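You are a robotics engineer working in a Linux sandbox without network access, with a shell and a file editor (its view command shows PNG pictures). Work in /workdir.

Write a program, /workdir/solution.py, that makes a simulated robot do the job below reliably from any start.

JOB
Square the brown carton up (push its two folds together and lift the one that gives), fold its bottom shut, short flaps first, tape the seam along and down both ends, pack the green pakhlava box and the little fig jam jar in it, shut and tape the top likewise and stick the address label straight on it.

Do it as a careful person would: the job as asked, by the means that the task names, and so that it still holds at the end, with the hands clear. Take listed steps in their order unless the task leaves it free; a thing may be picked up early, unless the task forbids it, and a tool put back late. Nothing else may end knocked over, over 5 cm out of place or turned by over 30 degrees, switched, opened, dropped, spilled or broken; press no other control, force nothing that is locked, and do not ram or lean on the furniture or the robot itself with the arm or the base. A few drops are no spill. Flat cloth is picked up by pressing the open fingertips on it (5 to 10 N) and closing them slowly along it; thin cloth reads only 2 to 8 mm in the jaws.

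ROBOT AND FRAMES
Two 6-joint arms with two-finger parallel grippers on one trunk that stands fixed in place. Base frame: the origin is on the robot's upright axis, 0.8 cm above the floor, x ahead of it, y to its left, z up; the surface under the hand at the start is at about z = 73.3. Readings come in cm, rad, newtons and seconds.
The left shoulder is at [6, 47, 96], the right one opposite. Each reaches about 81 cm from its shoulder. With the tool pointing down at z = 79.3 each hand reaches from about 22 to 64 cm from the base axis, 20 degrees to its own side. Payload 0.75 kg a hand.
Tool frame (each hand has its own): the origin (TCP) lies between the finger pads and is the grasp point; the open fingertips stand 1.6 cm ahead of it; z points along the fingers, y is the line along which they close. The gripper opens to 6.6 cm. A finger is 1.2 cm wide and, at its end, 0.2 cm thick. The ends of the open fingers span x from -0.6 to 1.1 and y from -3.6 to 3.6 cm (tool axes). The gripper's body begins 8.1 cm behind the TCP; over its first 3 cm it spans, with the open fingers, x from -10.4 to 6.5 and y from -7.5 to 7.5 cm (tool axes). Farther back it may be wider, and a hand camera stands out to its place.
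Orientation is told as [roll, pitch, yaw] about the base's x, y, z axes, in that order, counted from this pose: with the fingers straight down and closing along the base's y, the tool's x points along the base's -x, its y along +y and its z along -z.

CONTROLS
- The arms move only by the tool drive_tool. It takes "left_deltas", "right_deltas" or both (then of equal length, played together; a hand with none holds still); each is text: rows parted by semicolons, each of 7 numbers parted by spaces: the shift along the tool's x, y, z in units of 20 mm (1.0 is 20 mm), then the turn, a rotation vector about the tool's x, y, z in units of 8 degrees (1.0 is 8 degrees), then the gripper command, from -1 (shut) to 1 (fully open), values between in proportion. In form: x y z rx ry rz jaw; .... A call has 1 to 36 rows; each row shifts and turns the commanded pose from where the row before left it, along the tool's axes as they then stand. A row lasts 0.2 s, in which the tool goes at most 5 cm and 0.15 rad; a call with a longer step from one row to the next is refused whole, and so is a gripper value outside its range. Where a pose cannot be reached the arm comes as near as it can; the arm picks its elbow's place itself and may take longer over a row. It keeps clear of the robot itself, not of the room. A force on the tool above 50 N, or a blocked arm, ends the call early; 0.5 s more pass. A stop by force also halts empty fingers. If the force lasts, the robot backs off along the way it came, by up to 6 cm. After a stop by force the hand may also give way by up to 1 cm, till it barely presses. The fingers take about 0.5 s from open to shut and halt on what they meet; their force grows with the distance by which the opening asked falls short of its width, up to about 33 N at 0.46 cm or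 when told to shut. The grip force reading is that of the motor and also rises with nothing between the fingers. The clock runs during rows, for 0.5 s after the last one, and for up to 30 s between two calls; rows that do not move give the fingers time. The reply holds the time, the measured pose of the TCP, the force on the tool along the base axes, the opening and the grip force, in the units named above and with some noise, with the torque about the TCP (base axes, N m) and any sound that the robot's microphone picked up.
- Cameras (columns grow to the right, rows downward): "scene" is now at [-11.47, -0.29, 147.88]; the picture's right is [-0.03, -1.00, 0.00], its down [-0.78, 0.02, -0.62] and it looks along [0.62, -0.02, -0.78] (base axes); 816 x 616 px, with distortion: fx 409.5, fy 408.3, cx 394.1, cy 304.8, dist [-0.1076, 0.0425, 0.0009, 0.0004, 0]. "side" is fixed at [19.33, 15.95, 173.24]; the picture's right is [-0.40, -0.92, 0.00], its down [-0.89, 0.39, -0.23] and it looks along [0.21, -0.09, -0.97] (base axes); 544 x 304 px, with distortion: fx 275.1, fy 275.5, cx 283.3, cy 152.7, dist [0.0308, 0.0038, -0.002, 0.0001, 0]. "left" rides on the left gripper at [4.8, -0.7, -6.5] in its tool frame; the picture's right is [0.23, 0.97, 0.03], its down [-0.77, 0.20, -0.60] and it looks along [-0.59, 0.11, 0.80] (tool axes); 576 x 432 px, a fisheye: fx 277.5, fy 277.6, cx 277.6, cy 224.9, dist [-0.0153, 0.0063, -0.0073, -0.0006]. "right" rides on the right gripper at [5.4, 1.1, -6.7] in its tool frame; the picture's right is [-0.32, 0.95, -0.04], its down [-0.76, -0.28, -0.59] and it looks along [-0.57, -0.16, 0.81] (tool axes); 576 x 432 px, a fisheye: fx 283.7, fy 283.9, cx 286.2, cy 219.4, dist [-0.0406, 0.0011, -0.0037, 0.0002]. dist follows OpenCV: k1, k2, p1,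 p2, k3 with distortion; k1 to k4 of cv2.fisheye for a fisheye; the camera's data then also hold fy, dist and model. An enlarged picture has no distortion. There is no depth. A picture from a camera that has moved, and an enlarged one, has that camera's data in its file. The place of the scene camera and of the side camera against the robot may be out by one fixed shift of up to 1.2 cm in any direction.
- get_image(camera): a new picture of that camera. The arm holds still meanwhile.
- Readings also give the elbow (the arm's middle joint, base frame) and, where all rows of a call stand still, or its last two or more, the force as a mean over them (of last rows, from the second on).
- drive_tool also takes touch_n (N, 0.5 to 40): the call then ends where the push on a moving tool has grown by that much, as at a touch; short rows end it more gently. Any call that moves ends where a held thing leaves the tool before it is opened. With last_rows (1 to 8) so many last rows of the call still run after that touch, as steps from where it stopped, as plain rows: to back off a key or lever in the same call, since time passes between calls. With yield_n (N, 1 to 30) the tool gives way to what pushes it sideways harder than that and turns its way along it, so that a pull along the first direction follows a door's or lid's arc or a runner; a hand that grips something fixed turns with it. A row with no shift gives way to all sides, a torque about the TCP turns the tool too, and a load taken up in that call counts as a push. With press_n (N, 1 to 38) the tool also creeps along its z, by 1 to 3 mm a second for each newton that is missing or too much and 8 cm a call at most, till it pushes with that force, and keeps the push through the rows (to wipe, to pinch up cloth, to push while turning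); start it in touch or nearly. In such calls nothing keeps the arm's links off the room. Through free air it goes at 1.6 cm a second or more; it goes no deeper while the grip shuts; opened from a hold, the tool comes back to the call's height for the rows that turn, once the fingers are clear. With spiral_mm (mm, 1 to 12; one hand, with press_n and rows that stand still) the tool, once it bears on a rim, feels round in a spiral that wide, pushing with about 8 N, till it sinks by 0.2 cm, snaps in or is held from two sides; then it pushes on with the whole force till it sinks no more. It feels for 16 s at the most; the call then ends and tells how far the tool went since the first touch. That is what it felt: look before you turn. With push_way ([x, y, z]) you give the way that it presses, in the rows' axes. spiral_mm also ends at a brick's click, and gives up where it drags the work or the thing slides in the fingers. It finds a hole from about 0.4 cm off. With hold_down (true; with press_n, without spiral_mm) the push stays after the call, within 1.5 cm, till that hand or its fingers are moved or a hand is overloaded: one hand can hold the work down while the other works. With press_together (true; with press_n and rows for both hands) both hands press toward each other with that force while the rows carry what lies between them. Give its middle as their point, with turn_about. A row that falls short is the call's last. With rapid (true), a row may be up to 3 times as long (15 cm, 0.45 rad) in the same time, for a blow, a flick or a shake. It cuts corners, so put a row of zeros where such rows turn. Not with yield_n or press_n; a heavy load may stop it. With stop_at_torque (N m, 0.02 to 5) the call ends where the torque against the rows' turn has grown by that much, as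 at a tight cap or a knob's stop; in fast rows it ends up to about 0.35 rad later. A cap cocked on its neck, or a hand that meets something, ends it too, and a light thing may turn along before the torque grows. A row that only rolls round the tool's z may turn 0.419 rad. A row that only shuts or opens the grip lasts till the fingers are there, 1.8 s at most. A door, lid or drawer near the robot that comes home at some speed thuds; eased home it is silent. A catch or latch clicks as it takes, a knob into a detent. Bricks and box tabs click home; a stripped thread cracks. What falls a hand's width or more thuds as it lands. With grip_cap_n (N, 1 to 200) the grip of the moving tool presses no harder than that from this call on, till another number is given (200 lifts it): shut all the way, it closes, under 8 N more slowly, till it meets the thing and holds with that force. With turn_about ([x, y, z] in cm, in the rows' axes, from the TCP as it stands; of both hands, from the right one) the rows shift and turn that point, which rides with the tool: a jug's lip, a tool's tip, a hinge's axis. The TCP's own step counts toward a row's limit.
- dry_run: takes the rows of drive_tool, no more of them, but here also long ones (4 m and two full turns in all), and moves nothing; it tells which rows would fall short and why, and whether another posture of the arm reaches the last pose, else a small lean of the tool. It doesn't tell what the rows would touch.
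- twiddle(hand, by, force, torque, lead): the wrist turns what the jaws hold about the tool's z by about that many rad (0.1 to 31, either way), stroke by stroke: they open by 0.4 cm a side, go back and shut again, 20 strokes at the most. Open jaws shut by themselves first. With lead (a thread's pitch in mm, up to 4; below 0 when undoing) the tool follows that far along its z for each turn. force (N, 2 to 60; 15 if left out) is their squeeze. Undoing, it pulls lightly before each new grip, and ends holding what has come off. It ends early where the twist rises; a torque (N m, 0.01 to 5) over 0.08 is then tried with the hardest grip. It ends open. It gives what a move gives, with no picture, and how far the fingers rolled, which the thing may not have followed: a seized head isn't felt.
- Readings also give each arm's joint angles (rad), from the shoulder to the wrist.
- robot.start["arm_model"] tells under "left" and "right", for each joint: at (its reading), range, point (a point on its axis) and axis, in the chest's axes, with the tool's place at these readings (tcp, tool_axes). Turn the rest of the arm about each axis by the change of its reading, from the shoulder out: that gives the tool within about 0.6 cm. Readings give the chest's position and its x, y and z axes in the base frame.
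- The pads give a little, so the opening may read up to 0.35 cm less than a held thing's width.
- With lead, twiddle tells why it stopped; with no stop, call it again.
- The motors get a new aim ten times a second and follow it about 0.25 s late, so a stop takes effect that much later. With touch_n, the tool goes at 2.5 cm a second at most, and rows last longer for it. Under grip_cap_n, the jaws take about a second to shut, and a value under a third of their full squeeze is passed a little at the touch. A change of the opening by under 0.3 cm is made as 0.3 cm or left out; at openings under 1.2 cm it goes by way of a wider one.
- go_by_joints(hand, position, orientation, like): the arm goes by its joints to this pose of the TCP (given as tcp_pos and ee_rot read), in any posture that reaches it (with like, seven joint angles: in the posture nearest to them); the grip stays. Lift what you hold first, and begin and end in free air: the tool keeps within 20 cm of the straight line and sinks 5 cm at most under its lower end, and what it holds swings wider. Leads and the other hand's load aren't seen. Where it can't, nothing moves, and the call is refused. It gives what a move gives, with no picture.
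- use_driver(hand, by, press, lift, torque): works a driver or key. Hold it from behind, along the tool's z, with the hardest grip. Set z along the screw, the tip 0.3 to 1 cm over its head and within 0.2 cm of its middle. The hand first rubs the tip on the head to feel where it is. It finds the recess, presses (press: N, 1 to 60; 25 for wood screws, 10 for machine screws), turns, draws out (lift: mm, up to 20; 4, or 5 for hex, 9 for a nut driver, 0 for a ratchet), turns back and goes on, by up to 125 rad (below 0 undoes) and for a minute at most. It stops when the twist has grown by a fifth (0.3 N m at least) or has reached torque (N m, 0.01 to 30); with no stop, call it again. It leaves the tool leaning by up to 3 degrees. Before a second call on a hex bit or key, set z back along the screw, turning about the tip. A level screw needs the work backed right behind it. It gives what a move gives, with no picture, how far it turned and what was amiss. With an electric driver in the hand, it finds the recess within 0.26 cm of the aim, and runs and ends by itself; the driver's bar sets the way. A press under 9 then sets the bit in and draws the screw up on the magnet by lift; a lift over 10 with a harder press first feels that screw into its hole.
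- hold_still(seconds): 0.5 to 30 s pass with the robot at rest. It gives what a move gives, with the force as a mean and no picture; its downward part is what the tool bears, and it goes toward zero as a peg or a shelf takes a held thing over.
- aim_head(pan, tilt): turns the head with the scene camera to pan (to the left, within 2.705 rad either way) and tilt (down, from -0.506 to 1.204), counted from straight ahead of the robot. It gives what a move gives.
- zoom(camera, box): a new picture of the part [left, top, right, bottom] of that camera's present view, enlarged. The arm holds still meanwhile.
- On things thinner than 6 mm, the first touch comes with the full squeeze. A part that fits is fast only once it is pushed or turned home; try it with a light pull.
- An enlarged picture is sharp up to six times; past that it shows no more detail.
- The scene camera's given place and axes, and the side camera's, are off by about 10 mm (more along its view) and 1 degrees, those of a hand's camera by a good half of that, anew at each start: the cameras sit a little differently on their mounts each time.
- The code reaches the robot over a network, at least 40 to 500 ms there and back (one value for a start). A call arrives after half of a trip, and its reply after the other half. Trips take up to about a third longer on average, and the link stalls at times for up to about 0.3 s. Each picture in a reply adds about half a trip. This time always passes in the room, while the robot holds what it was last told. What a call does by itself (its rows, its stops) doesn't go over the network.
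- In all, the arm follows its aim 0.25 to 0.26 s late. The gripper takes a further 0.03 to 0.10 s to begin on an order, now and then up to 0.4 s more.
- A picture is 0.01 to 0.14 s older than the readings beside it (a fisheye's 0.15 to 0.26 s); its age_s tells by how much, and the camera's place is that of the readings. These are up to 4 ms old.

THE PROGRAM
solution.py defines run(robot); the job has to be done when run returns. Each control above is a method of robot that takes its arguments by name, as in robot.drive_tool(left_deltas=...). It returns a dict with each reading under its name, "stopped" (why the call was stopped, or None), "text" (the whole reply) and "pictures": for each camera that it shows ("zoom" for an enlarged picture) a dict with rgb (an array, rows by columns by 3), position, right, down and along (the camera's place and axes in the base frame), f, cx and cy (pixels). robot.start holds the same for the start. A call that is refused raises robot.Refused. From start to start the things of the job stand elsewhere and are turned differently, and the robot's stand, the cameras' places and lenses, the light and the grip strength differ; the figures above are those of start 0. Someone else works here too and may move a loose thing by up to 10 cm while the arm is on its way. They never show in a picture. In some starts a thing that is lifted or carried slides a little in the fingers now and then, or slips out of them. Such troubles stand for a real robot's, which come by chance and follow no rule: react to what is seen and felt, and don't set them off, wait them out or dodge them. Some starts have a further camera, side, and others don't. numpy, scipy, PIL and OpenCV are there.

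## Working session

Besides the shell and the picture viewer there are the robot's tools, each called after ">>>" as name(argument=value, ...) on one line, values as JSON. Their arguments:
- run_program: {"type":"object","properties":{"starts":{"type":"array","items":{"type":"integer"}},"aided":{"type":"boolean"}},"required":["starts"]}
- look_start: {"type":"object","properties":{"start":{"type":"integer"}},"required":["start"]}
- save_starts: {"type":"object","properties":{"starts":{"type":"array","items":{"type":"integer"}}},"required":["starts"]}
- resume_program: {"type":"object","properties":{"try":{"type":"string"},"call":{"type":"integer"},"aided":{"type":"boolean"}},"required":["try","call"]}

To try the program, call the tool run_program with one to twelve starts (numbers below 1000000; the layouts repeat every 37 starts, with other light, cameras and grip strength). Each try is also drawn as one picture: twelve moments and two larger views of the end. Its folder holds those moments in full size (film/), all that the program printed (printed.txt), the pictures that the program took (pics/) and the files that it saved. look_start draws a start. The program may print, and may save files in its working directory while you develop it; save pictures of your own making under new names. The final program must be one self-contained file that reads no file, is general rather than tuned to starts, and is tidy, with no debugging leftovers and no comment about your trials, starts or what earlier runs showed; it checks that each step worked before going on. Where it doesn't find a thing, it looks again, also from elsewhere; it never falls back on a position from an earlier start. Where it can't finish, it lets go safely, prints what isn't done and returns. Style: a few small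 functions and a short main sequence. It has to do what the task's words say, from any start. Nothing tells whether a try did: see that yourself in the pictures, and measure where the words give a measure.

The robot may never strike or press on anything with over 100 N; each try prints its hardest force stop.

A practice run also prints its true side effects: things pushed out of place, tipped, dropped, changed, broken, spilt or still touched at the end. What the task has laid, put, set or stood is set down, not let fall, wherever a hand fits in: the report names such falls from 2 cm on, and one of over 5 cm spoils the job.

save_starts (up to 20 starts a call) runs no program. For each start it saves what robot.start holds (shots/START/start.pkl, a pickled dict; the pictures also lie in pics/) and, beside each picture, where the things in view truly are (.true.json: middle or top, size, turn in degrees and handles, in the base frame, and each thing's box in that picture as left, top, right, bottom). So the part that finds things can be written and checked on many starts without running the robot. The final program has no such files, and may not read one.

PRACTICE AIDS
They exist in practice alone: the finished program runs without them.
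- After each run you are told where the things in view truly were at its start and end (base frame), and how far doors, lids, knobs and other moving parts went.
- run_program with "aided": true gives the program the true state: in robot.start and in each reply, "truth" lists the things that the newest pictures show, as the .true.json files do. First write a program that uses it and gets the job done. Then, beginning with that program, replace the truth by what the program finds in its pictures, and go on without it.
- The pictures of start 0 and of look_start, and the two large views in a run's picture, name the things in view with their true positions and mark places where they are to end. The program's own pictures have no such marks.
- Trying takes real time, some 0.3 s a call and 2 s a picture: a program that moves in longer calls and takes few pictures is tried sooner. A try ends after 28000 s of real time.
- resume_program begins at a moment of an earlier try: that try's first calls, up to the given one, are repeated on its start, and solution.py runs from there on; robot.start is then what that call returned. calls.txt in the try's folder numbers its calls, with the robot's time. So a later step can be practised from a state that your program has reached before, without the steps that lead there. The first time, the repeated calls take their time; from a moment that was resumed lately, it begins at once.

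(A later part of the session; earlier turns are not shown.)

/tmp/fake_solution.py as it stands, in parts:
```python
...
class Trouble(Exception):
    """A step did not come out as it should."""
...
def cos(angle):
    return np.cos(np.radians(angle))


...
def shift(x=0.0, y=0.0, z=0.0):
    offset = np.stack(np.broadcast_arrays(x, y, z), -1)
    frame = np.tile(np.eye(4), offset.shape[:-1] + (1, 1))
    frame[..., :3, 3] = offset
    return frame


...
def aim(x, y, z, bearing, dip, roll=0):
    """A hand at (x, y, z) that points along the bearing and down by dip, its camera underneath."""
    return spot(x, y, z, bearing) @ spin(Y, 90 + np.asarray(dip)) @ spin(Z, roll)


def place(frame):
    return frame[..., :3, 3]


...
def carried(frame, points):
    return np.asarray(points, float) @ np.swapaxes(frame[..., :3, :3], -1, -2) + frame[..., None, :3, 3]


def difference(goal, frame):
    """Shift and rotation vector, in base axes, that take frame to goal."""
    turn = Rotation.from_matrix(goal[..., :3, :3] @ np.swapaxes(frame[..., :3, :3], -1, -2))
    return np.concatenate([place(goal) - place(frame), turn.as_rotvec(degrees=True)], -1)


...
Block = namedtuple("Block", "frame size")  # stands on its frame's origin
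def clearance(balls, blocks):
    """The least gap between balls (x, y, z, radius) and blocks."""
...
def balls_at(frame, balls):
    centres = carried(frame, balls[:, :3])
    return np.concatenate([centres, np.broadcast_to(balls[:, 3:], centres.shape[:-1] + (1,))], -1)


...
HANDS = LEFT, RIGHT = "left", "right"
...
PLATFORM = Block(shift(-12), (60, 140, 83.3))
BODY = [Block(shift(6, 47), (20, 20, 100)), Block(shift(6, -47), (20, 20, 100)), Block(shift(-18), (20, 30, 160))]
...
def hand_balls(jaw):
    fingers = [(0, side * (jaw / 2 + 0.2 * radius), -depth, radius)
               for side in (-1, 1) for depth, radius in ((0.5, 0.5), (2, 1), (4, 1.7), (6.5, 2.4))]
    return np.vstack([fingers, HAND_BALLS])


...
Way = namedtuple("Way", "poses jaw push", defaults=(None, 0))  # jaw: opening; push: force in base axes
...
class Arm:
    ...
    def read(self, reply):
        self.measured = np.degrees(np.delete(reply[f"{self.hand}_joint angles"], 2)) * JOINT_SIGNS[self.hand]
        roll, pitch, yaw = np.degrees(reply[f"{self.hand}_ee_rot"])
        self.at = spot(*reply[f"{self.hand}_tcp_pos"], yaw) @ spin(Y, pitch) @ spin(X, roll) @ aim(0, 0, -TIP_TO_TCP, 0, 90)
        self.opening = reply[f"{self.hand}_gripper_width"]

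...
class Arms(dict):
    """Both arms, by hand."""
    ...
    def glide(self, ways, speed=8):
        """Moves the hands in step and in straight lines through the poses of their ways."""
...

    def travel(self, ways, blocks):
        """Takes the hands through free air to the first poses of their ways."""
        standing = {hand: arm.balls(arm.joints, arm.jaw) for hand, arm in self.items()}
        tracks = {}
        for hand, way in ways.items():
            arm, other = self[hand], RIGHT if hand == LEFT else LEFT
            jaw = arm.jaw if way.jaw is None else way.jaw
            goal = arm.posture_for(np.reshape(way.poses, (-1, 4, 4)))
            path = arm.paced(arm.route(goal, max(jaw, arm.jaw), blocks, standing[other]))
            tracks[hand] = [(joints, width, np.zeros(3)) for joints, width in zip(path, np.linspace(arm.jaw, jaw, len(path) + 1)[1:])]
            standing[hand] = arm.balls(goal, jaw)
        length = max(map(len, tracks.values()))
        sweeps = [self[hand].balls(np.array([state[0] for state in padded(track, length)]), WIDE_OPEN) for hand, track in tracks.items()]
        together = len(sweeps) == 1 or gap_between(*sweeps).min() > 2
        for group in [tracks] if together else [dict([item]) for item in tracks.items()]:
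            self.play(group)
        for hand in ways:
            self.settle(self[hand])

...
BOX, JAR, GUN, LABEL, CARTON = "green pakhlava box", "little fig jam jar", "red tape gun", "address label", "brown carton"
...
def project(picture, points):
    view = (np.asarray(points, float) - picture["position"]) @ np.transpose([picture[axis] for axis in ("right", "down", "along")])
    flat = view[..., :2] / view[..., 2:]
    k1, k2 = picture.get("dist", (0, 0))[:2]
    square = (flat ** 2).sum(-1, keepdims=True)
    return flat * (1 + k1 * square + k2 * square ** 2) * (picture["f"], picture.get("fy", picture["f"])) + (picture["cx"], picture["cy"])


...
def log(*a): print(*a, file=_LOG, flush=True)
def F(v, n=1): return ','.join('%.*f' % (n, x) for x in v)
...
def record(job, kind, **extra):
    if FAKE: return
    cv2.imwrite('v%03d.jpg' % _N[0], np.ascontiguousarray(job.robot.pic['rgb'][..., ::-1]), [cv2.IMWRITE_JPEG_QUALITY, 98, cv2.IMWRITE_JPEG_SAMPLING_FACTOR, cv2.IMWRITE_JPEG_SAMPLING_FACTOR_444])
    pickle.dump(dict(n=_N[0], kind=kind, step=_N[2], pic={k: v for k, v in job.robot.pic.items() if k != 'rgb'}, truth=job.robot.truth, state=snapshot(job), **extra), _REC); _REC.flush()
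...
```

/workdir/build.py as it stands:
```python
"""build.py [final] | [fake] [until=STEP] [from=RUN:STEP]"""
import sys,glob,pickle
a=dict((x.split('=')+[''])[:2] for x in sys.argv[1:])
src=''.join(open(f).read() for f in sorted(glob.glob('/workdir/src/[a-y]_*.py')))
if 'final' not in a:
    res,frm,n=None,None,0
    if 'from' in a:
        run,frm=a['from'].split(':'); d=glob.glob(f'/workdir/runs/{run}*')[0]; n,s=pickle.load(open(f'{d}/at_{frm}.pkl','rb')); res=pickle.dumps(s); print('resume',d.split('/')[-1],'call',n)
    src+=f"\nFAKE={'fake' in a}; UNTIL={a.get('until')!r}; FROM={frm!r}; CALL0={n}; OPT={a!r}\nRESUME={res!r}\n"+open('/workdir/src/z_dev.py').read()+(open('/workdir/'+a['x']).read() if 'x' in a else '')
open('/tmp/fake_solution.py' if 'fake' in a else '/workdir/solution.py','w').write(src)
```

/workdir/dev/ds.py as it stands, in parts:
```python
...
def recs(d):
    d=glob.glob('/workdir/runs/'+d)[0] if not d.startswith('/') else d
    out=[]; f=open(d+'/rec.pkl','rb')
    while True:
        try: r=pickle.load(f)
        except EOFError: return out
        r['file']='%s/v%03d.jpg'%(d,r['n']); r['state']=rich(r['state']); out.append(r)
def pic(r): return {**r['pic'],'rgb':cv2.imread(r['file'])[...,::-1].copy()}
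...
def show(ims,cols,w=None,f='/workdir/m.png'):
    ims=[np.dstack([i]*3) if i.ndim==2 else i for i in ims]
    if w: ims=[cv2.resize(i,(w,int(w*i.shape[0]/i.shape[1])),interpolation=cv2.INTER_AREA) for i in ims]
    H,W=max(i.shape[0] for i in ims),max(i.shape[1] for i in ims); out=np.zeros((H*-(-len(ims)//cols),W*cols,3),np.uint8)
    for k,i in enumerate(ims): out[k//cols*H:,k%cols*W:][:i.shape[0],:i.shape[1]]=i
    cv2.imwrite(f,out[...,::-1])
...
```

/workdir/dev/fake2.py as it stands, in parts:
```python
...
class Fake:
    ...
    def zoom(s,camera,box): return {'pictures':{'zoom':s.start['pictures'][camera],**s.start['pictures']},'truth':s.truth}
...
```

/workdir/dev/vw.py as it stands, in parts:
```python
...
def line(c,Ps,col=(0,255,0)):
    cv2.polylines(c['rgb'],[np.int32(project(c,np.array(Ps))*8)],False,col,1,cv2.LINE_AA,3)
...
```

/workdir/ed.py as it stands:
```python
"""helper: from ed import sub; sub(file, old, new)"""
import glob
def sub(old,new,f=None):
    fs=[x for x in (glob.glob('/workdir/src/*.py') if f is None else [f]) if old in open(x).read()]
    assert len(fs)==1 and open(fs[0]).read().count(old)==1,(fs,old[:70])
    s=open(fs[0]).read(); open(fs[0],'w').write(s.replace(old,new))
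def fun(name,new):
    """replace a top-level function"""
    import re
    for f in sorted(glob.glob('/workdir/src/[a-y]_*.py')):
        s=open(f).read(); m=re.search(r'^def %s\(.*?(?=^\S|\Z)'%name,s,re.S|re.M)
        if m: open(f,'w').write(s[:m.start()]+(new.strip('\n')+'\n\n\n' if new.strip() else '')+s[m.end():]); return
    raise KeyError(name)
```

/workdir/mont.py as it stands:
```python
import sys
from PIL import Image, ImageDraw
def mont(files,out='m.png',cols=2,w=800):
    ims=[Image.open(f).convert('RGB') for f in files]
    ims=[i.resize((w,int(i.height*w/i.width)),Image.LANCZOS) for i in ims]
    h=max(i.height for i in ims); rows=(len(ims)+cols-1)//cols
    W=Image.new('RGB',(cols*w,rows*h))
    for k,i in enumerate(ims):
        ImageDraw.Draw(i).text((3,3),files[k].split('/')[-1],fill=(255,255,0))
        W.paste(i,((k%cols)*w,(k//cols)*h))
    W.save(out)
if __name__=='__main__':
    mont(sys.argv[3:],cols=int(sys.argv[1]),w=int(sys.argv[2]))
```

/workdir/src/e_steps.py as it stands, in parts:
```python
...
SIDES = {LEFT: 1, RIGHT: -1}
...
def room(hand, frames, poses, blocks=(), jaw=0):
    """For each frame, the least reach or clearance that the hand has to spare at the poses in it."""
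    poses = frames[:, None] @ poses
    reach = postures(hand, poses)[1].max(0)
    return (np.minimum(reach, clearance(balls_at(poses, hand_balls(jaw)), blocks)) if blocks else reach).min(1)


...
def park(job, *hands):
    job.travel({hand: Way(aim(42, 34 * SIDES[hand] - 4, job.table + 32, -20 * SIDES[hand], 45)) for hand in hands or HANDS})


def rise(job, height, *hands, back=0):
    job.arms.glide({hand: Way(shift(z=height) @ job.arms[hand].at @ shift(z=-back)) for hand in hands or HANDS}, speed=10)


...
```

>>> run_program(starts=[3,0,6,9], aided=true)

```text
start 3: the program ran to its end; ended at 55 s after 42 calls; force stops 0; side effects: pc carton right is still touched; pc carton back is still touched; pc carton left is still touched; picture: runs/056_start3/film.png
truly, at the start (base frame, cm): brown carton middle [39.1, -11.7, 74.3], turned -72.0 degrees; green pakhlava box middle [34.1, 31.5, 75.9], turned -30.0 degrees; brown carton inside top [34.8, -13.1, 82.0], turned -72.0 degrees; little fig jam jar middle [32.5, 20.8, 76.7], turned -97.0 degrees; address label middle [51.8, 21.5, 81.7], turned -56.0 degrees; brown carton left bottom flap middle [29.9, -10.9, 75.0], turned to 0.0 degrees (shut 90.0, open 0.0); brown carton left wall middle [38.0, -8.4, 75.0], turned to 2.0 degrees (shut 90.0, open 0.0); brown carton front bottom flap middle [30.6, -14.4, 74.3], turned to 0.0 degrees (shut 90.0, open 0.0); brown carton left top flap middle [46.1, -5.8, 75.0], turned to 0.0 degrees (shut 90.0, open 0.0); brown carton front top flap middle [47.5, -9.0, 74.3], turned to 0.0 degrees (shut 90.0, open 0.0); brown carton back bottom flap middle [35.2, -28.7, 75.2], turned to 0.0 degrees (shut 90.0, open 0.0); brown carton back wall middle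 [43.6, -26.0, 75.2], turned to 178.0 degrees (shut 90.0, open 0.0); label feeder middle [54.0, 22.9, 77.9], turned -56.0 degrees; brown carton back top flap middle [52.1, -23.3, 75.2], turned to 0.0 degrees (shut 90.0, open 0.0)
truly, at the end (base frame, cm): brown carton middle [38.7, -12.0, 75.5], turned -71.0 degrees; green pakhlava box middle [34.1, 31.5, 75.9], turned -30.0 degrees; brown carton inside top [34.4, -12.7, 83.2], turned -71.0 degrees; little fig jam jar middle [32.5, 20.8, 76.7], turned -97.0 degrees; address label middle [51.8, 21.5, 81.7], turned -56.0 degrees; brown carton left wall middle [37.3, -7.6, 78.7], turned to 25.8 degrees (shut 90.0, open 0.0); brown carton right wall middle [44.4, -28.5, 80.4], turned to 25.8 degrees (shut 90.0, open 0.0); brown carton left top flap middle [45.3, -4.8, 78.6], turned to 0.0 degrees (shut 90.0, open 0.0); brown carton left bottom flap middle [29.2, -10.3, 78.9], turned to 0.0 degrees (shut 90.0, open 0.0); brown carton right bottom flap middle [36.4, -31.2, 80.5], turned to -0.0 degrees (shut 90.0, open 0.0); brown carton back wall middle [43.0, -24.1, 83.6], turned to 154.2 degrees (shut 90.0, open 0.0); brown carton right top flap middle [52.5, -25.8, 80.2], turned to -0.0 degrees (shut 90.0, open 0.0); brown carton front top flap middle [47.1, -9.1, 75.4], turned to 0.2 degrees (shut 90.0, open 0.0); brown carton back bottom flap middle [34.6, -26.9, 83.8], turned to 0.0 degrees (shut 90.0, open 0.0); brown carton back top flap middle [51.4, -21.2, 83.5], turned to 0.0 degrees (shut 90.0, open 0.0); brown carton front bottom flap middle [30.3, -14.8, 75.6], turned to 0.0 degrees (shut 90.0, open 0.0)
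truly, parts that move: brown carton left bottom flap turns from 90 (shut) to 0 (open) degrees: 0 at the start, 0 to 0 on the way, 0 at the end; brown carton left wall turns from 90 (shut) to 0 (open) degrees: 2 at the start, 2 to 25.8 on the way, 25.8 at the end; brown carton front bottom flap turns from 90 (shut) to 0 (open) degrees: 0 at the start, 0 to 0 on the way, 0 at the end; brown carton left top flap turns from 90 (shut) to 0 (open) degrees: 0 at the start, 0 to 0 on the way, 0 at the end; brown carton front top flap turns from 90 (shut) to 0 (open) degrees: 0 at the start, 0 to 0.2 on the way, 0.2 at the end; brown carton back bottom flap turns from 90 (shut) to 0 (open) degrees: 0 at the start, 0 to 0 on the way, 0 at the end; brown carton back wall turns from 90 (shut) to 0 (open) degrees: 178 at the start, 154.2 to 178 on the way, 154.2 at the end; brown carton back top flap turns from 90 (shut) to 0 (open) degrees: 0 at the start, 0 to 0 on the way, 0 at the end

start 0: the program ran to its end; ended at 241 s after 115 calls; force stops 0; side effects: none; picture: runs/056_start0/film.png
truly, at the start (base frame, cm): brown carton middle [44.0, -7.0, 73.4], turned -80.0 degrees; green pakhlava box middle [37.1, 32.1, 75.0], turned 0.0 degrees; brown carton inside top [39.6, -7.8, 81.1], turned -80.0 degrees; little fig jam jar middle [39.6, 20.7, 75.6], turned -108.0 degrees; address label middle [54.5, 27.6, 80.8], turned -91.0 degrees; label feeder middle [57.1, 27.6, 77.0], turned -91.0 degrees; brown carton left bottom flap middle [35.0, -5.0, 74.1], turned to 0.0 degrees (shut 90.0, open 0.0); brown carton front bottom flap middle [35.2, -8.6, 73.4], turned to 0.0 degrees (shut 90.0, open 0.0); brown carton left wall middle [43.4, -3.6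, 74.1], turned to 2.0 degrees (shut 90.0, open 0.0); brown carton back bottom flap middle [37.8, -23.3, 74.3], turned to 0.0 degrees (shut 90.0, open 0.0); brown carton back wall middle [46.6, -21.8, 74.3], turned to 178.0 degrees (shut 90.0, open 0.0); brown carton left top flap middle [51.8, -2.1, 74.1], turned to 0.0 degrees (shut 90.0, open 0.0); brown carton front top flap middle [52.7, -5.5, 73.4], turned to 0.0 degrees (shut 90.0, open 0.0); brown carton back top flap middle [55.3, -20.3, 74.3], turned to 0.0 degrees (shut 90.0, open 0.0); red tape gun middle [48.4, -41.6, 76.1], turned 11.0 degrees
truly, at the end (base frame, cm): brown carton middle [44.4, 0.9, 73.4], turned -85.0 degrees; green pakhlava box middle [37.1, 32.1, 75.0], turned 0.0 degrees; brown carton inside top [40.0, 0.5, 81.1], turned -85.0 degrees; little fig jam jar middle [39.6, 20.7, 75.6], turned -108.0 degrees; address label middle [54.5, 27.6, 80.8], turned -91.0 degrees; brown carton left top flap middle [52.5, 5.6, 76.1], turned to 0.0 degrees (shut 90.0, open 0.0); brown carton left wall middle [44.1, 4.8, 76.1], turned to 17.7 degrees (shut 90.0, open 0.0); brown carton front top flap middle [53.3, 1.8, 73.4], turned to 0.2 degrees (shut 90.0, open 0.0); brown carton left bottom flap middle [35.6, 4.1, 76.1], turned to -0.0 degrees (shut 90.0, open 0.0); brown carton back top flap middle [54.6, -12.5, 78.4], turned to 0.2 degrees (shut 90.0, open 0.0); brown carton back wall middle [45.7, -13.3, 78.4], turned to 162.3 degrees (shut 90.0, open 0.0); brown carton front bottom flap middle [35.6, 0.1, 73.4], turned to 0.4 degrees (shut 90.0, open 0.0); brown carton back bottom flap middle [36.9, -14.1, 78.4], turned to 0.2 degrees (shut 90.0, open 0.0); brown carton right top flap middle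 [54.5, -16.4, 75.7], turned to 0.0 degrees (shut 90.0, open 0.0); brown carton right wall middle [46.1, -17.2, 75.7], turned to 17.7 degrees (shut 90.0, open 0.0); label feeder middle [57.1, 27.6, 77.0], turned -91.0 degrees
truly, parts that move: brown carton left bottom flap turns from 90 (shut) to 0 (open) degrees: 0 at the start, 0 to 0 on the way, -0 at the end; brown carton front bottom flap turns from 90 (shut) to 0 (open) degrees: 0 at the start, 0 to 0.4 on the way, 0.4 at the end; brown carton left wall turns from 90 (shut) to 0 (open) degrees: 2 at the start, 2 to 74.2 on the way, 17.7 at the end; brown carton back bottom flap turns from 90 (shut) to 0 (open) degrees: 0 at the start, 0 to 0.2 on the way, 0.2 at the end; brown carton back wall turns from 90 (shut) to 0 (open) degrees: 178 at the start, 105.8 to 178 on the way, 162.3 at the end; brown carton left top flap turns from 90 (shut) to 0 (open) degrees: 0 at the start, 0 to 0 on the way, 0 at the end; brown carton front top flap turns from 90 (shut) to 0 (open) degrees: 0 at the start, 0 to 0.2 on the way, 0.2 at the end; brown carton back top flap turns from 90 (shut) to 0 (open) degrees: 0 at the start, 0 to 0.2 on the way, 0.2 at the end

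start 6: the program ran to its end; ended at 56 s after 42 calls; force stops 0; side effects: pc carton is still touched; pc carton right is still touched; pc carton back is still touched; pc carton left is still touched; picture: runs/056_start6/film.png
truly, at the start (base frame, cm): brown carton middle [49.3, -5.6, 73.4], turned -79.0 degrees; green pakhlava box middle [35.5, 30.1, 74.9], turned 38.0 degrees; brown carton inside top [44.9, -6.4, 81.1], turned -79.0 degrees; little fig jam jar middle [38.2, 18.6, 75.6], turned -108.0 degrees; address label middle [54.5, 25.2, 80.8], turned -97.0 degrees; brown carton left bottom flap middle [40.3, -3.8, 74.1], turned to 0.0 degrees (shut 90.0, open 0.0); brown carton front bottom flap middle [40.6, -7.3, 73.4], turned to 0.0 degrees (shut 90.0, open 0.0); label feeder middle [57.1, 24.9, 77.0], turned -97.0 degrees; brown carton back bottom flap middle [43.5, -22.0, 74.3], turned to 0.0 degrees (shut 90.0, open 0.0); brown carton left wall middle [48.7, -2.1, 74.1], turned to 2.0 degrees (shut 90.0, open 0.0); brown carton back wall middle [52.2, -20.3, 74.3], turned to 178.0 degrees (shut 90.0, open 0.0); brown carton left top flap middle [57.0, -0.5, 74.1], turned to 0.0 degrees (shut 90.0, open 0.0); brown carton front top flap middle [58.0, -3.9, 73.4], turned to 0.0 degrees (shut 90.0, open 0.0)
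truly, at the end (base frame, cm): brown carton middle [50.2, -5.0, 75.4], turned -81.0 degrees; green pakhlava box middle [35.5, 30.1, 74.9], turned 38.0 degrees; brown carton inside top [45.7, -4.4, 83.0], turned -81.0 degrees; little fig jam jar middle [38.2, 18.6, 75.6], turned -108.0 degrees; address label middle [54.5, 25.2, 80.8], turned -97.0 degrees; brown carton left wall middle [49.6, -0.9, 77.0], turned to 15.2 degrees (shut 90.0, open 0.0); brown carton right wall middle [52.9, -22.5, 80.4], turned to 15.2 degrees (shut 90.0, open 0.0); brown carton left bottom flap middle [41.2, -2.2, 77.1], turned to 0.0 degrees (shut 90.0, open 0.0); brown carton left top flap middle [58.0, 0.4, 76.9], turned to 0.0 degrees (shut 90.0, open 0.0); brown carton right bottom flap middle [44.5, -23.8, 80.5], turned to -0.0 degrees (shut 90.0, open 0.0); brown carton back wall middle [52.3, -18.4, 82.0], turned to 164.8 degrees (shut 90.0, open 0.0); brown carton right top flap middle [61.3, -21.2, 80.3], turned to -0.0 degrees (shut 90.0, open 0.0); brown carton front bottom flap middle [41.4, -6.4, 75.5], turned to 0.0 degrees (shut 90.0, open 0.0); brown carton front top flap middle [59.0, -3.7, 75.3], turned to 0.1 degrees (shut 90.0, open 0.0); brown carton back bottom flap middle [43.5, -19.8, 82.1], turned to 0.0 degrees (shut 90.0, open 0.0); brown carton back top flap middle [61.1, -17.1, 81.9], turned to 0.0 degrees (shut 90.0, open 0.0)
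truly, parts that move: brown carton left bottom flap turns from 90 (shut) to 0 (open) degrees: 0 at the start, 0 to 0 on the way, 0 at the end; brown carton front bottom flap turns from 90 (shut) to 0 (open) degrees: 0 at the start, 0 to 0 on the way, 0 at the end; brown carton back bottom flap turns from 90 (shut) to 0 (open) degrees: 0 at the start, 0 to 0 on the way, 0 at the end; brown carton left wall turns from 90 (shut) to 0 (open) degrees: 2 at the start, 2 to 15.2 on the way, 15.2 at the end; brown carton back wall turns from 90 (shut) to 0 (open) degrees: 178 at the start, 164.8 to 178 on the way, 164.8 at the end; brown carton left top flap turns from 90 (shut) to 0 (open) degrees: 0 at the start, 0 to 0 on the way, 0 at the end; brown carton front top flap turns from 90 (shut) to 0 (open) degrees: 0 at the start, 0 to 0.1 on the way, 0.1 at the end; brown carton back top flap turns from 90 (shut) to 0 (open) degrees: 0 at the start, 0 to 0 on the way, 0 at the end

start 9: the program ran to its end; ended at 49 s after 38 calls; force stops 1, the hardest at 60 N; side effects: none; picture: runs/056_start9/film.png
truly, at the start (base frame, cm): brown carton middle [42.7, -6.4, 73.5], turned -105.0 degrees; green pakhlava box middle [35.9, 32.4, 75.0], turned 25.0 degrees; brown carton inside top [38.4, -5.2, 81.2], turned -105.0 degrees; little fig jam jar middle [33.4, 21.2, 75.8], turned -84.0 degrees; address label middle [49.7, 30.7, 80.8], turned -91.0 degrees; label feeder middle [52.3, 30.7, 77.1], turned -91.0 degrees; brown carton left bottom flap middle [35.4, -0.8, 74.1], turned to 0.0 degrees (shut 90.0, open 0.0); brown carton front bottom flap middle [34.1, -4.1, 73.5], turned to 0.0 degrees (shut 90.0, open 0.0); brown carton back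 bottom flap middle [30.3, -18.6, 74.4], turned to 0.0 degrees (shut 90.0, open 0.0); brown carton left wall middle [43.6, -3.0, 74.1], turned to 2.0 degrees (shut 90.0, open 0.0); brown carton back wall middle [38.8, -20.8, 74.4], turned to 178.0 degrees (shut 90.0, open 0.0); brown carton left top flap middle [51.8, -5.2, 74.1], turned to 0.0 degrees (shut 90.0, open 0.0); brown carton front top flap middle [51.3, -8.7, 73.5], turned to 0.0 degrees (shut 90.0, open 0.0); brown carton back top flap middle [47.4, -23.1, 74.4], turned to 0.0 degrees (shut 90.0, open 0.0)
truly, at the end (base frame, cm): brown carton middle [42.7, -6.4, 73.5], turned -105.0 degrees; green pakhlava box middle [35.9, 32.4, 75.0], turned 25.0 degrees; brown carton inside top [38.4, -5.2, 81.2], turned -105.0 degrees; little fig jam jar middle [33.4, 21.2, 75.8], turned -84.0 degrees; address label middle [49.7, 30.7, 80.8], turned -91.0 degrees; brown carton left wall middle [43.6, -3.0, 74.1], turned to 2.0 degrees (shut 90.0, open 0.0); brown carton right wall middle [37.9, -24.3, 73.8], turned to 2.0 degrees (shut 90.0, open 0.0); brown carton left bottom flap middle [35.4, -0.8, 74.1], turned to 0.0 degrees (shut 90.0, open 0.0); brown carton left top flap middle [51.8, -5.2, 74.1], turned to 0.0 degrees (shut 90.0, open 0.0); brown carton right bottom flap middle [29.7, -22.0, 73.8], turned to -0.0 degrees (shut 90.0, open 0.0); brown carton right top flap middle [46.2, -26.4, 73.8], turned to -0.0 degrees (shut 90.0, open 0.0); brown carton back wall middle [38.8, -20.8, 74.4], turned to 178.0 degrees (shut 90.0, open 0.0); brown carton front bottom flap middle [34.1, -4.1, 73.5], turned to 0.0 degrees (shut 90.0, open 0.0); brown carton front top flap middle [51.3, -8.7, 73.5], turned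 to 0.0 degrees (shut 90.0, open 0.0); brown carton back bottom flap middle [30.3, -18.6, 74.4], turned to 0.0 degrees (shut 90.0, open 0.0); brown carton back top flap middle [47.4, -23.1, 74.4], turned to 0.0 degrees (shut 90.0, open 0.0)
truly, parts that move: brown carton left bottom flap turns from 90 (shut) to 0 (open) degrees: 0 at the start, 0 to 0 on the way, 0 at the end; brown carton front bottom flap turns from 90 (shut) to 0 (open) degrees: 0 at the start, 0 to 0 on the way, 0 at the end; brown carton back bottom flap turns from 90 (shut) to 0 (open) degrees: 0 at the start, 0 to 0 on the way, 0 at the end; brown carton left wall turns from 90 (shut) to 0 (open) degrees: 2 at the start, 2 to 2 on the way, 2 at the end; brown carton back wall turns from 90 (shut) to 0 (open) degrees: 178 at the start, 178 to 178 on the way, 178 at the end; brown carton left top flap turns from 90 (shut) to 0 (open) degrees: 0 at the start, 0 to 0 on the way, 0 at the end; brown carton front top flap turns from 90 (shut) to 0 (open) degrees: 0 at the start, 0 to 0 on the way, 0 at the end; brown carton back top flap turns from 90 (shut) to 0 (open) degrees: 0 at the start, 0 to 0 on the way, 0 at the end
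```

```bash
cd /workdir && for s in 3 6 9; do echo == $s; sed -n '/STEP square/,$p' runs/056_start$s/log.txt | cut -c1-220; done; tail -5 runs/056_start9/log.txt | cut -c1-300; echo == 0; sed -n '/STEP square/,/STEP t1/p' runs/056_start0/log.txt | cut -c1-220
```

```text
== 3
STEP square 33 t=35
  34 CARTON 41.4,-18.8,74.2/-72 d 0.0,0.0,0.0/0 z0.1 tilt 0 wl=2
  . 35 travel:350 l e=-0.3,0.0,-0.1 r0 F=-5,8,1 w0.0 r e=0.0,-0.1,-0.0 r0 F=-8,1,2 w0.0
  36 CARTON 41.4,-18.8,74.2/-72 d 0.0,0.0,0.0/0 z0.1 tilt 0 wl=2
  . 37 square_up:623 l e=-0.3,0.1,0.9 r0 F=-10,16,24 w0.0 r e=0.0,-0.1,0.9 r1 F=-16,-3,23 w0.0
  . 38 square_up:626 l e=-0.0,-0.1,0.3 r0 F=-7,11,7 w0.0 r e=0.1,-0.4,-0.0 r0 F=10,-2,-4 w0.0
  rooms square_up 2 3.0,4.0,9.0,6.5
  . 39 open_to:617 l e=0.3,-0.4,0.3 r1 F=-1,4,2 w0.0 r e=-0.1,-0.0,0.2 r0 F=-5,-2,0 w0.0
  . 40 open_to:617 l e=0.8,-0.4,0.3 r2 F=-12,29,4 w0.0 r e=-0.6,-0.1,0.3 r2 F=12,-20,-4 w0.0
  . 41 open_to:617 l e=0.1,-0.1,0.1 r1 F=2,-2,-4 w1.3 r e=0.2,-0.9,-0.2 r1 F=8,-6,-5 w1.0
chords 36.51,36.24,35.59 floor 0.47,0.51 drift 2
FAILED square Trouble('the carton did not open') [('square_up', 637)]
  END z1.3 tilt 5 tf=0 wl=25 [('green pakhla', [34.1, 31.5, 75.9], -30.0, 0), ('little fig j', [32.5, 20.8, 76.7], -97.0, 0), ('address labe', [51.8, 21.5, 81.7], -56.0, 0)]
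== 6
STEP square 33 t=36
  34 CARTON 50.7,-13.0,73.2/-79 d 0.0,0.0,0.0/-0 z0.2 tilt 0 wl=2
  . 35 travel:350 l e=-0.3,-0.1,0.1 r0 F=-10,8,1 w0.0 r e=0.1,0.0,-0.0 r0 F=-9,0,2 w0.0
  36 CARTON 50.7,-13.0,73.2/-79 d 0.0,0.0,0.0/-0 z0.2 tilt 0 wl=2
  . 37 square_up:623 l e=-0.0,-0.2,0.9 r0 F=-14,13,19 w0.0 r e=0.1,-0.1,1.4 r1 F=-22,-5,24 w0.0
  . 38 square_up:626 l e=0.2,-0.1,0.3 r0 F=-11,9,5 w0.0 r e=0.0,-0.2,-0.1 r0 F=12,-0,-6 w0.0
  rooms square_up 5 1.8,-0.1,3.7,5.8
  . 39 open_to:617 l e=0.0,-0.5,0.3 r1 F=-6,7,4 w0.0 r e=-0.4,0.6,0.1 r1 F=-6,-0,-1 w0.0
  . 40 open_to:617 l e=0.8,-0.4,0.4 r2 F=-10,21,2 w0.0 r e=-0.7,0.7,0.1 r2 F=12,-15,-6 w0.0
  . 41 open_to:617 l e=0.6,0.4,0.1 r1 F=-10,13,6 w1.2 r e=0.1,-0.5,-0.0 r0 F=12,-3,-4 w1.3
chords 35.83,35.60,35.70 floor 0.51,0.99 drift 5
FAILED square Trouble('the carton did not open') [('square_up', 637)]
  END z2.2 tilt 10 tf=0 wl=15 [('green pakhla', [35.5, 30.1, 74.9], 38.0, 0), ('little fig j', [38.2, 18.6, 75.6], -108.0, 0), ('address labe', [54.5, 25.2, 80.8], -97.0, 0)]
== 9
STEP square 33 t=42
  34 CARTON 40.8,-13.6,73.3/-105 d 0.0,0.0,0.0/-0 z0.2 tilt 0 wl=2
  . 35 travel:350 l e=-0.0,-0.0,0.0 r0 F=-11,9,1 w0.0 r e=0.0,-0.0,0.1 r0 F=2,-0,4 w0.0
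  36 CARTON 40.8,-13.6,73.3/-105 d 0.0,0.0,0.0/-0 z0.2 tilt 0 wl=2
  . 37 square_up:623 l e=0.0,0.0,0.0 r0 F=-1,1,1 w0.0 r e=0.0,0.0,0.0 r0 F=0,0,2 w0.0 stopped in row 10 (right hand): the force on the tool passed its limit at 60 N (the readings are from after the stop); the commanded p
FAILED square Trouble('the move was cut short: stopped in row 10 (right hand): the force on the tool passed its limit at 60 N (the readings are from after the stop); the commanded pose is now the measured one') [('square
  END z0.2 tilt 0 wl=2 [('green pakhla', [35.9, 32.4, 75.0], 25.0, 0), ('little fig j', [33.4, 21.2, 75.8], -84.0, 0), ('address labe', [49.7, 30.7, 80.8], -91.0, 0)]
  . 35 travel:350 l e=-0.0,-0.0,0.0 r0 F=-11,9,1 w0.0 r e=0.0,-0.0,0.1 r0 F=2,-0,4 w0.0
  36 CARTON 40.8,-13.6,73.3/-105 d 0.0,0.0,0.0/-0 z0.2 tilt 0 wl=2
  . 37 square_up:623 l e=0.0,0.0,0.0 r0 F=-1,1,1 w0.0 r e=0.0,0.0,0.0 r0 F=0,0,2 w0.0 stopped in row 10 (right hand): the force on the tool passed its limit at 60 N (the readings are from after the stop); the commanded pose is now the measured one
FAILED square Trouble('the move was cut short: stopped in row 10 (right hand): the force on the tool passed its limit at 60 N (the readings are from after the stop); the commanded pose is now the measured one') [('square_up', 623), ('glide', 320), ('play', 298), ('call', 934), ('call', 291)]
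  END z0.2 tilt 0 wl=2 [('green pakhla', [35.9, 32.4, 75.0], 25.0, 0), ('little fig j', [33.4, 21.2, 75.8], -84.0, 0), ('address labe', [49.7, 30.7, 80.8], -91.0, 0)]
== 0
STEP square 33 t=49
  34 CARTON 45.3,-14.4,73.2/-80 d 0.0,0.0,0.0/-0 z0.2 tilt 0 wl=2
  . 35 travel:350 l e=-0.0,-0.1,-0.2 r0 F=-7,7,0 w0.0 r e=-0.0,-0.1,-0.1 r0 F=-8,-0,3 w0.1
  36 CARTON 45.3,-14.4,73.2/-80 d 0.0,0.0,0.0/-0 z0.2 tilt 0 wl=2
  . 37 square_up:623 l e=-0.2,0.1,0.7 r1 F=-18,20,23 w0.0 r e=0.2,-0.1,1.6 r1 F=-22,-6,33 w0.1
  . 38 square_up:626 l e=0.2,0.1,0.2 r0 F=-9,10,8 w0.0 r e=0.4,-0.7,-0.0 r1 F=9,-4,-4 w0.0
  rooms square_up 4 2.8,2.8,7.1,6.0
  . 39 open_to:617 l e=0.3,0.1,0.2 r0 F=-5,10,5 w0.0 r e=0.1,-0.3,0.1 r0 F=1,-3,-3 w0.0
  . 40 open_to:617 l e=1.1,0.2,0.2 r2 F=-14,29,5 w0.0 r e=-0.7,-0.3,0.1 r2 F=9,-19,-5 w0.0
  . 41 open_to:617 l e=0.7,0.5,0.1 r1 F=-4,8,2 w1.1 r e=0.1,-0.7,-0.1 r1 F=4,-4,-4 w1.2
chords 37.37,37.25,36.12 floor 0.25,1.22 drift 4
  . 42 open_to:617 l e=0.7,0.9,-0.2 r2 F=-9,16,5 w3.1 r e=2.1,-4.3,-0.4 r4 F=8,-15,-3 w2.9
STEP lock 42 t=74
  . 43 lock_square:645 l e=-0.2,-0.1,-0.1 r1 F=-7,7,1 w6.0
  . 44 lock_square:646 l e=-1.1,0.5,-3.1 r4 F=2,-1,3 w6.0
  . 45 lock_square:647 r e=-0.0,-0.1,-0.2 r0 F=1,-0,-6 w0.0
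  46 CARTON 45.6,-10.2,73.2/-80 d -0.9,1.0,0.0/-0 z0.2 tilt 0 bb=0 bf=0 tb=0 tf=0 wl=30
  . 47 travel:350 r e=0.0,-0.0,-0.0 r0 F=6,0,-6 w0.0
  . 48 lock_square:650 r e=0.0,0.1,-0.0 r0 F=-5,-4,3 w0.0
  . 49 lock_square:651
  . 50 lock_square:652 r e=-0.0,0.1,0.0 r0 F=-6,-1,3 w0.0
  . 51 rise:591 l e=-0.1,-0.1,-0.2 r0 F=8,-9,-1 w6.0
  52 CARTON 45.6,-10.3,73.2/-81 d 0.1,0.0,0.0/-1 z0.2 tilt 0 bb=0 bf=0 tb=0 tf=0 wl=27
STEP t1 52 t=101
```

```bash
cd /workdir && grep -n -A32 'def square' dev/e10.py dev/sq.py | cut -c1-230 | head -70; tail -3 runs/056_start9/calls.txt | cut -c1-300; python3 mont.py 2 780 runs/056_start9/v038.jpg runs/056_start6/v042.jpg
```

```text
dev/sq.py:1:def square(robot):
dev/sq.py-2-    b=Bot(robot); T={t['name']:t for t in robot.start['truth']}
dev/sq.py-3-    c=T['brown carton']; a=np.radians(c['yaw']); u=V(np.cos(a),np.sin(a),0); f=np.cross(Z,u); zt=c['foot_top_z'][0]
dev/sq.py-4-    o=V(*c['centre'][:2],zt)-11*u
dev/sq.py-5-    P=lambda s,t,z:o+s*u+t*f+z*Z
dev/sq.py-6-    RL=lambda e:frame(u*cs(e)-Z*sn(e),f); RR=lambda e:frame(-u*cs(e)-Z*sn(e),-f)
dev/sq.py-7-    b.call('aim_head',pan=-0.2,tilt=0.9)
dev/sq.py-8-    def see(tag): b.pic('scene',[200,170,500,395]); b.ang(tag)
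dev/sq.py-9-    rp=lambda s,z,e=62:(tip(RR(e),P(s,0,z),x=-.5),RR(e),3)
dev/sq.py-10-    lp=lambda s,z,e=64:(tip(RL(e),P(s,0,z),x=-.5),RL(e),3)
dev/sq.py-11-    b.move(left=lp(-7,12),right=rp(39,15))
dev/sq.py-12-    b.move(left=lp(-4,0.),right=rp(38.5,0.5))
dev/sq.py-13-    b.move(right=rp(32.5,.7),v=4); see('slid')
dev/sq.py-14-    o=o-4*u
dev/sq.py-15-    def go(A,v=5):
dev/sq.py-16-        L=[];R=[]
dev/sq.py-17-        for a in A:
dev/sq.py-18-            n=np.interp(a,[2,8,20,40],[18,14,5,1]); d=unit(u*(22+15*cs(a))+Z*15*sn(a))
dev/sq.py-19-            L.append(forced(b,'left',lp(0,np.interp(a,[20,70],[.1,.5]),np.interp(a,[20,70],[64,44])),d*n*.55))
dev/sq.py-20-            R.append(forced(b,'right',rp(22+15*cs(a),.3+15*sn(a),np.interp(a,[20,70],[62,40])),-d*n))
dev/sq.py-21-        b.move(left=L,right=R,v=v); see(A[-1])
dev/sq.py-22-    go([2]); go([8,14,20],3); go([30,40,50,60,70,80,92])
dev/sq.py-23-    b.rp,b.lp,b.go=rp,lp,go
dev/sq.py-24-    return b,see
dev/sq.py-25-def cframe(b):
dev/sq.py-26-    c=b.truth['brown carton']; a=np.radians(c['yaw']); u=V(np.cos(a),np.sin(a),0); f=np.cross(Z,u); o=V(*c['centre'])-.2*Z
dev/sq.py-27-    return (lambda s,t,z:o+s*u+t*f+z*Z),u,f
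36 45.5 s zoom
37 48.3 s drive_tool
38 48.5 s zoom
```

View /workdir/m.png

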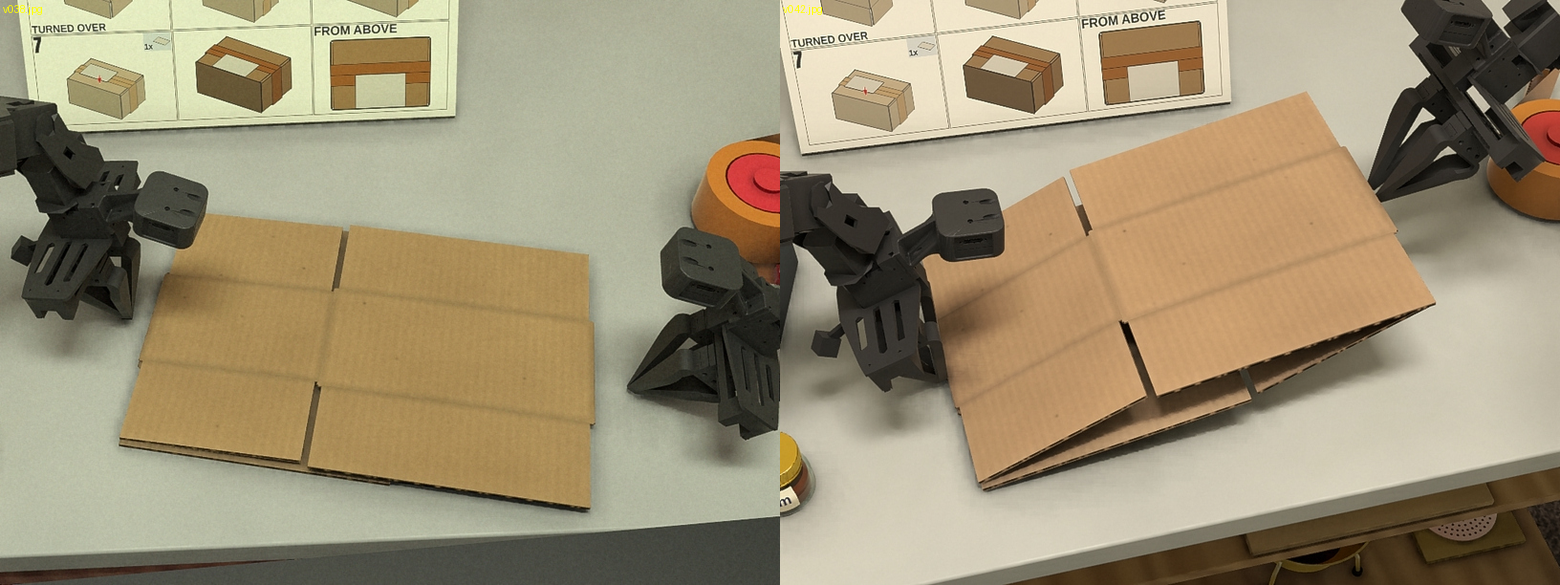

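```bash
cd /workdir && cat > /tmp/t.py <<'E'
exec(open('/workdir/dev/ds.py').read())
ims=[]
for run in ('056_start9','056_start6','056_start0'):
  for r in recs(run):
    if r['kind']=='tip':
        c=pic(r); at=r['state']['arms'][r['hand']]['at']; uv=project(c,carried(at,[(0,0,0),(0,0,-3)])); im=c['rgb'].copy()
        cv2.line(im,tuple(uv[0].astype(int)),tuple(uv[1].astype(int)),(0,255,0),2); u,v=uv[0].astype(int)
        ims.append(np.pad(im,((200,200),(200,200),(0,0)))[v+10:v+390,u+10:u+390])
show(ims,8,195); r=recs('056_start9')[0]; print(r['truth']['address label'],r['truth']['brown carton left wall'],r['pic'])
E
python3 /tmp/t.py
```

```text
Traceback (most recent call last):
  File "/tmp/t.py", line 9, in <module>
    show(ims,8,195); r=recs('056_start9')[0]; print(r['truth']['address label'],r['truth']['brown carton left wall'],r['pic'])
                                                                                ~~~~~~~~~~^^^^^^^^^^^^^^^^^^^^^^^^^^
KeyError: 'brown carton left wall'
```

View /workdir/m.png

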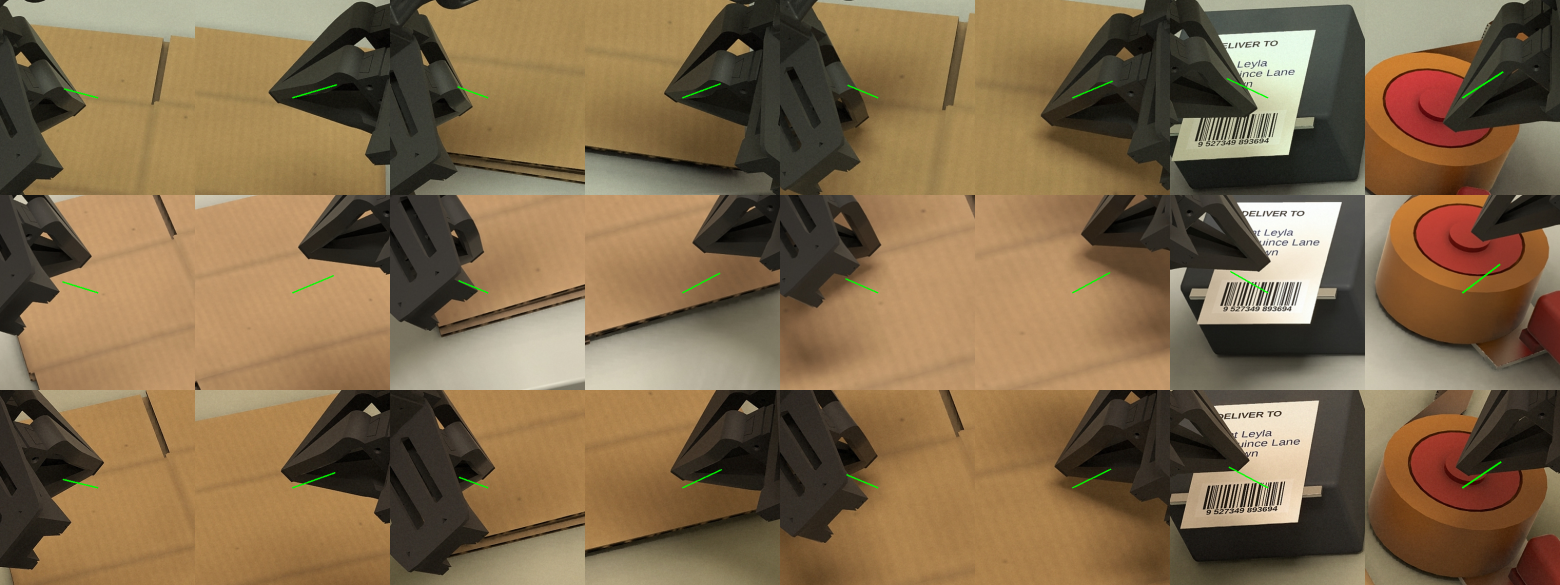

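```bash
cd /workdir && cat > /tmp/t.py <<'E'
exec(open('/workdir/dev/ds.py').read())
R=recs('056_start9')
for r in R[:4]: print(r['kind'],r['pic'],[t for n,t in r['truth'].items() if n in(LABEL,)])
s=pickle.load(open('shots/9/start.pkl','rb')); print(s['arm_model']['right'])
E
python3 /tmp/t.py | cut -c1-900; ls dev
```

```text
wide {'position': array([-11.51,  -0.92, 147.87]), 'right': array([-0.1, -1. ,  0. ]), 'down': array([-0.78,  0.08, -0.62]), 'along': array([ 0.62, -0.06, -0.78]), 'f': 462.4, 'cx': 407.7, 'cy': 310.2, 'fy': 461.6, 'dist': array([-0.07,  0.01, -0.  ,  0.  ,  0.  ]), 'model': 'radial', 'age_s': 0.047} [{'name': 'address label', 'centre': [49.7, 30.7, 80.8], 'size': [7.6, 11.4, 0.0], 'yaw': -91.0, 'tilt': 0, 'foot_top_z': [80.8, 80.9]}]
green pakhlava box {'position': array([-11.51,  -0.92, 147.87]), 'right': array([-0.1, -1. ,  0. ]), 'down': array([-0.78,  0.08, -0.62]), 'along': array([ 0.62, -0.06, -0.78]), 'f': 1713.0, 'cx': 1190.3, 'cy': 81.7, 'age_s': 0.047} [{'name': 'address label', 'centre': [49.7, 30.7, 80.8], 'size': [7.6, 11.4, 0.0], 'yaw': -91.0, 'tilt': 0, 'foot_top_z': [80.8, 80.9]}]
little fig jam jar {'position': array([-11.51,  -0.92, 147.87]), 'right': array([-0.1, -1. ,  0. ]), 'down': array([-0.78,  0.08, -0.62]), 'along': array([ 0.62, -0.06, -0.78]), 'f': 1717.7, 'cx': 967.3, 'cy': 64.5, 'age_s': 0.048} [{'name': 'address label', 'centre': [49.7, 30.7, 80.8], 'size': [7.6, 11.4, 0.0], 'yaw': -91.0, 'tilt': 0, 'foot_top_z': [80.8, 80.9]}]
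address label {'position': array([-11.51,  -0.92, 147.87]), 'right': array([-0.1, -1. ,  0. ]), 'down': array([-0.78,  0.08, -0.62]), 'along': array([ 0.62, -0.06, -0.78]), 'f': 1810.5, 'cx': 1188.0, 'cy': 380.9, 'age_s': 0.039} [{'name': 'address label', 'centre': [49.7, 30.7, 80.8], 'size': [7.6, 11.4, 0.0], 'yaw': -91.0, 'tilt': 0, 'foot_top_z': [80.8, 80.9]}]
{'at': [1.07844, 0.42272, 0.0, 1.02486, 0.00122, 1.71182, 1.07198], 'range': [[-3.05433, 3.05433], [-1.81514, 1.22173], [0.0, 0.0], [0.03491, 3.10669], [-3.05433, 3.05433], [-1.8326, 2.19911], [-3.05433, 3.05433]], 'point': [[6.0, -47.0, -4.8], [6.0, -47.0, 0.0], [6.0, -47.0, 0.0], [14.39, -31.37, 24.92], [23.77, -13.88, 27.37], [28.46, -5.13, 28.6], [28.36, -5.29, 18.13]], 'axis': [[0.0, 0.0, 1.0], [-0.8812, 0.4727, 0.0], [0.0, 0.0, 0.0], [-0.8812, 0.4727, 0.0], [0.4692, 0.8745, 0.1228], [-0.8813, 0.4726, 0.0012], [-0.0096, -0.0153, -0.9998]], 'slides': [False, False, False, False, False, False, False], 'tcp': [28.28, -5.44, 8.63], 'tool_axes': [[-0.9999, -0.0057, 0.0089], [-0.0058, 0.9999, -0.0152], [-0.0088, -0.0153, -0.9998]]}
ds.py
e1.py
e10.py
e11.py
e12.py
e13.py
e14.py
e15.py
e16.py
e17.py
e18.py
e19.py
e2.py
e20.py
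e21.py
e22.py
e23.py
e24.py
e25.py
e26.py
e27.py
e28.py
e29.py
e3.py
e30.py
e4.py
e5.py
e6.py
e7.py
e8.py
e9.py
fake.py
fake2.py
gun.py
guns.json
kin.py
lib0.py
lib1.py
sq.py
sysid.py
top.py
tp.py
up.py
vw.py
x1.py
```

```bash
cd /workdir && cat > /tmp/p.py <<'E'
import sys; sys.path.insert(0,'/workdir')
from ed import *
sub('''    def travel(self, ways, blocks):''','''    def touch_down(self, *hands):
        """Lowers the hands step by step until they rest on something."""
        for _ in range(20):
            self.glide({hand: Way(shift(z=-0.3) @ self[hand].pose) for hand in hands})
            hands = [hand for hand in hands if place(self[hand].at - self[hand].pose)[Z] < 0.42]
            if not hands:
                return
        raise Trouble("the fingers did not meet the table")

    def travel(self, ways, blocks):''')
E
python3 /tmp/p.py; cat > dev/x2.py <<'E'
def sample(job):
    A=job.arms; rng=np.random.default_rng(1); eye=np.array(job.wide['position']); n=1500
    blocks=[PLATFORM,*BODY,*job.limits,*job.blocks(CARTON,*job.things)]
    def draw(h,touch):
        k=SIDES[h]; U=lambda a,b:rng.uniform(a,b,n)
        P=aim(U(30,52),U(-6,30) if k>0 else U(-48,-15),job.table+(U(2.6,2.7) if touch else U(4,26)),-k*U(15,110),U(45,85) if touch else U(10,85),U(-40,40) if touch else U(-90,90))
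        p=place(P); ray=(p-eye)/norm(p-eye,axis=1)[:,None]; g=p+ray*((job.table-p[:,2])/ray[:,2])[:,None]
        low=shift(z=-2.6*touch)@P
        ok=(room(h,low,shift(),blocks,0)>2)&(g[:,0]>place(job.carton)[0]-6)&(g[:,0]<place(job.carton)[0]+20)
        ok&=clearance(balls_at(P,hand_balls(0)),[Block(shift(),(300,300,job.table))])>2
        ok&=((ray*P[:,:3,2]).sum(1)<cos(36))&(norm(g[:,:2]-place(job.things[LABEL].frame)[:2]-(7,2),axis=1)>16)
        return P[ok]
    for touch,m in ((0,26),(1,6)):
        D={h:draw(h,touch) for h in HANDS}; log('n',[len(d) for d in D.values()])
        for i in range(m):
            try:
                job.travel({h:Way(D[h][i%len(D[h])],0) for h in HANDS})
                if touch: A.touch_down(*HANDS)
                for h in HANDS: zoom(job,place(A[h].at),12); record(job,'touch' if touch else 'tip',hand=h)
                if touch: rise(job,4)
            except Trouble as e: log('T',e)
    park(job)
_settle=Arms.settle
def settle(self,arm):
    e=difference(arm.pose,arm.at)
    if norm(e[:3])>.8 or norm(e[3:])>3 or abs(arm.measured-arm.joints).max()>60: log('SETTLE',arm.hand,F(e),'q',F(arm.joints,0),'m',F(arm.measured,0))
    _settle(self,arm)
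Arms.settle=settle
STEPS=STEPS[:1]+[('sample',sample)]
E
python3 build.py x=dev/x2.py; python3 build.py fake x=dev/x2.py; python3 dev/fake2.py 9; grep -c . /tmp/fake/9/log.txt; grep '^[nT] ' /tmp/fake/9/log.txt | head -5
```

```text
9 cpu 4 DONE 224 t=267 sample.r.q5=0
174
n [393, 774]
n [88, 73]
T the fingers did not meet the table
T the fingers did not meet the table
T the fingers did not meet the table
```

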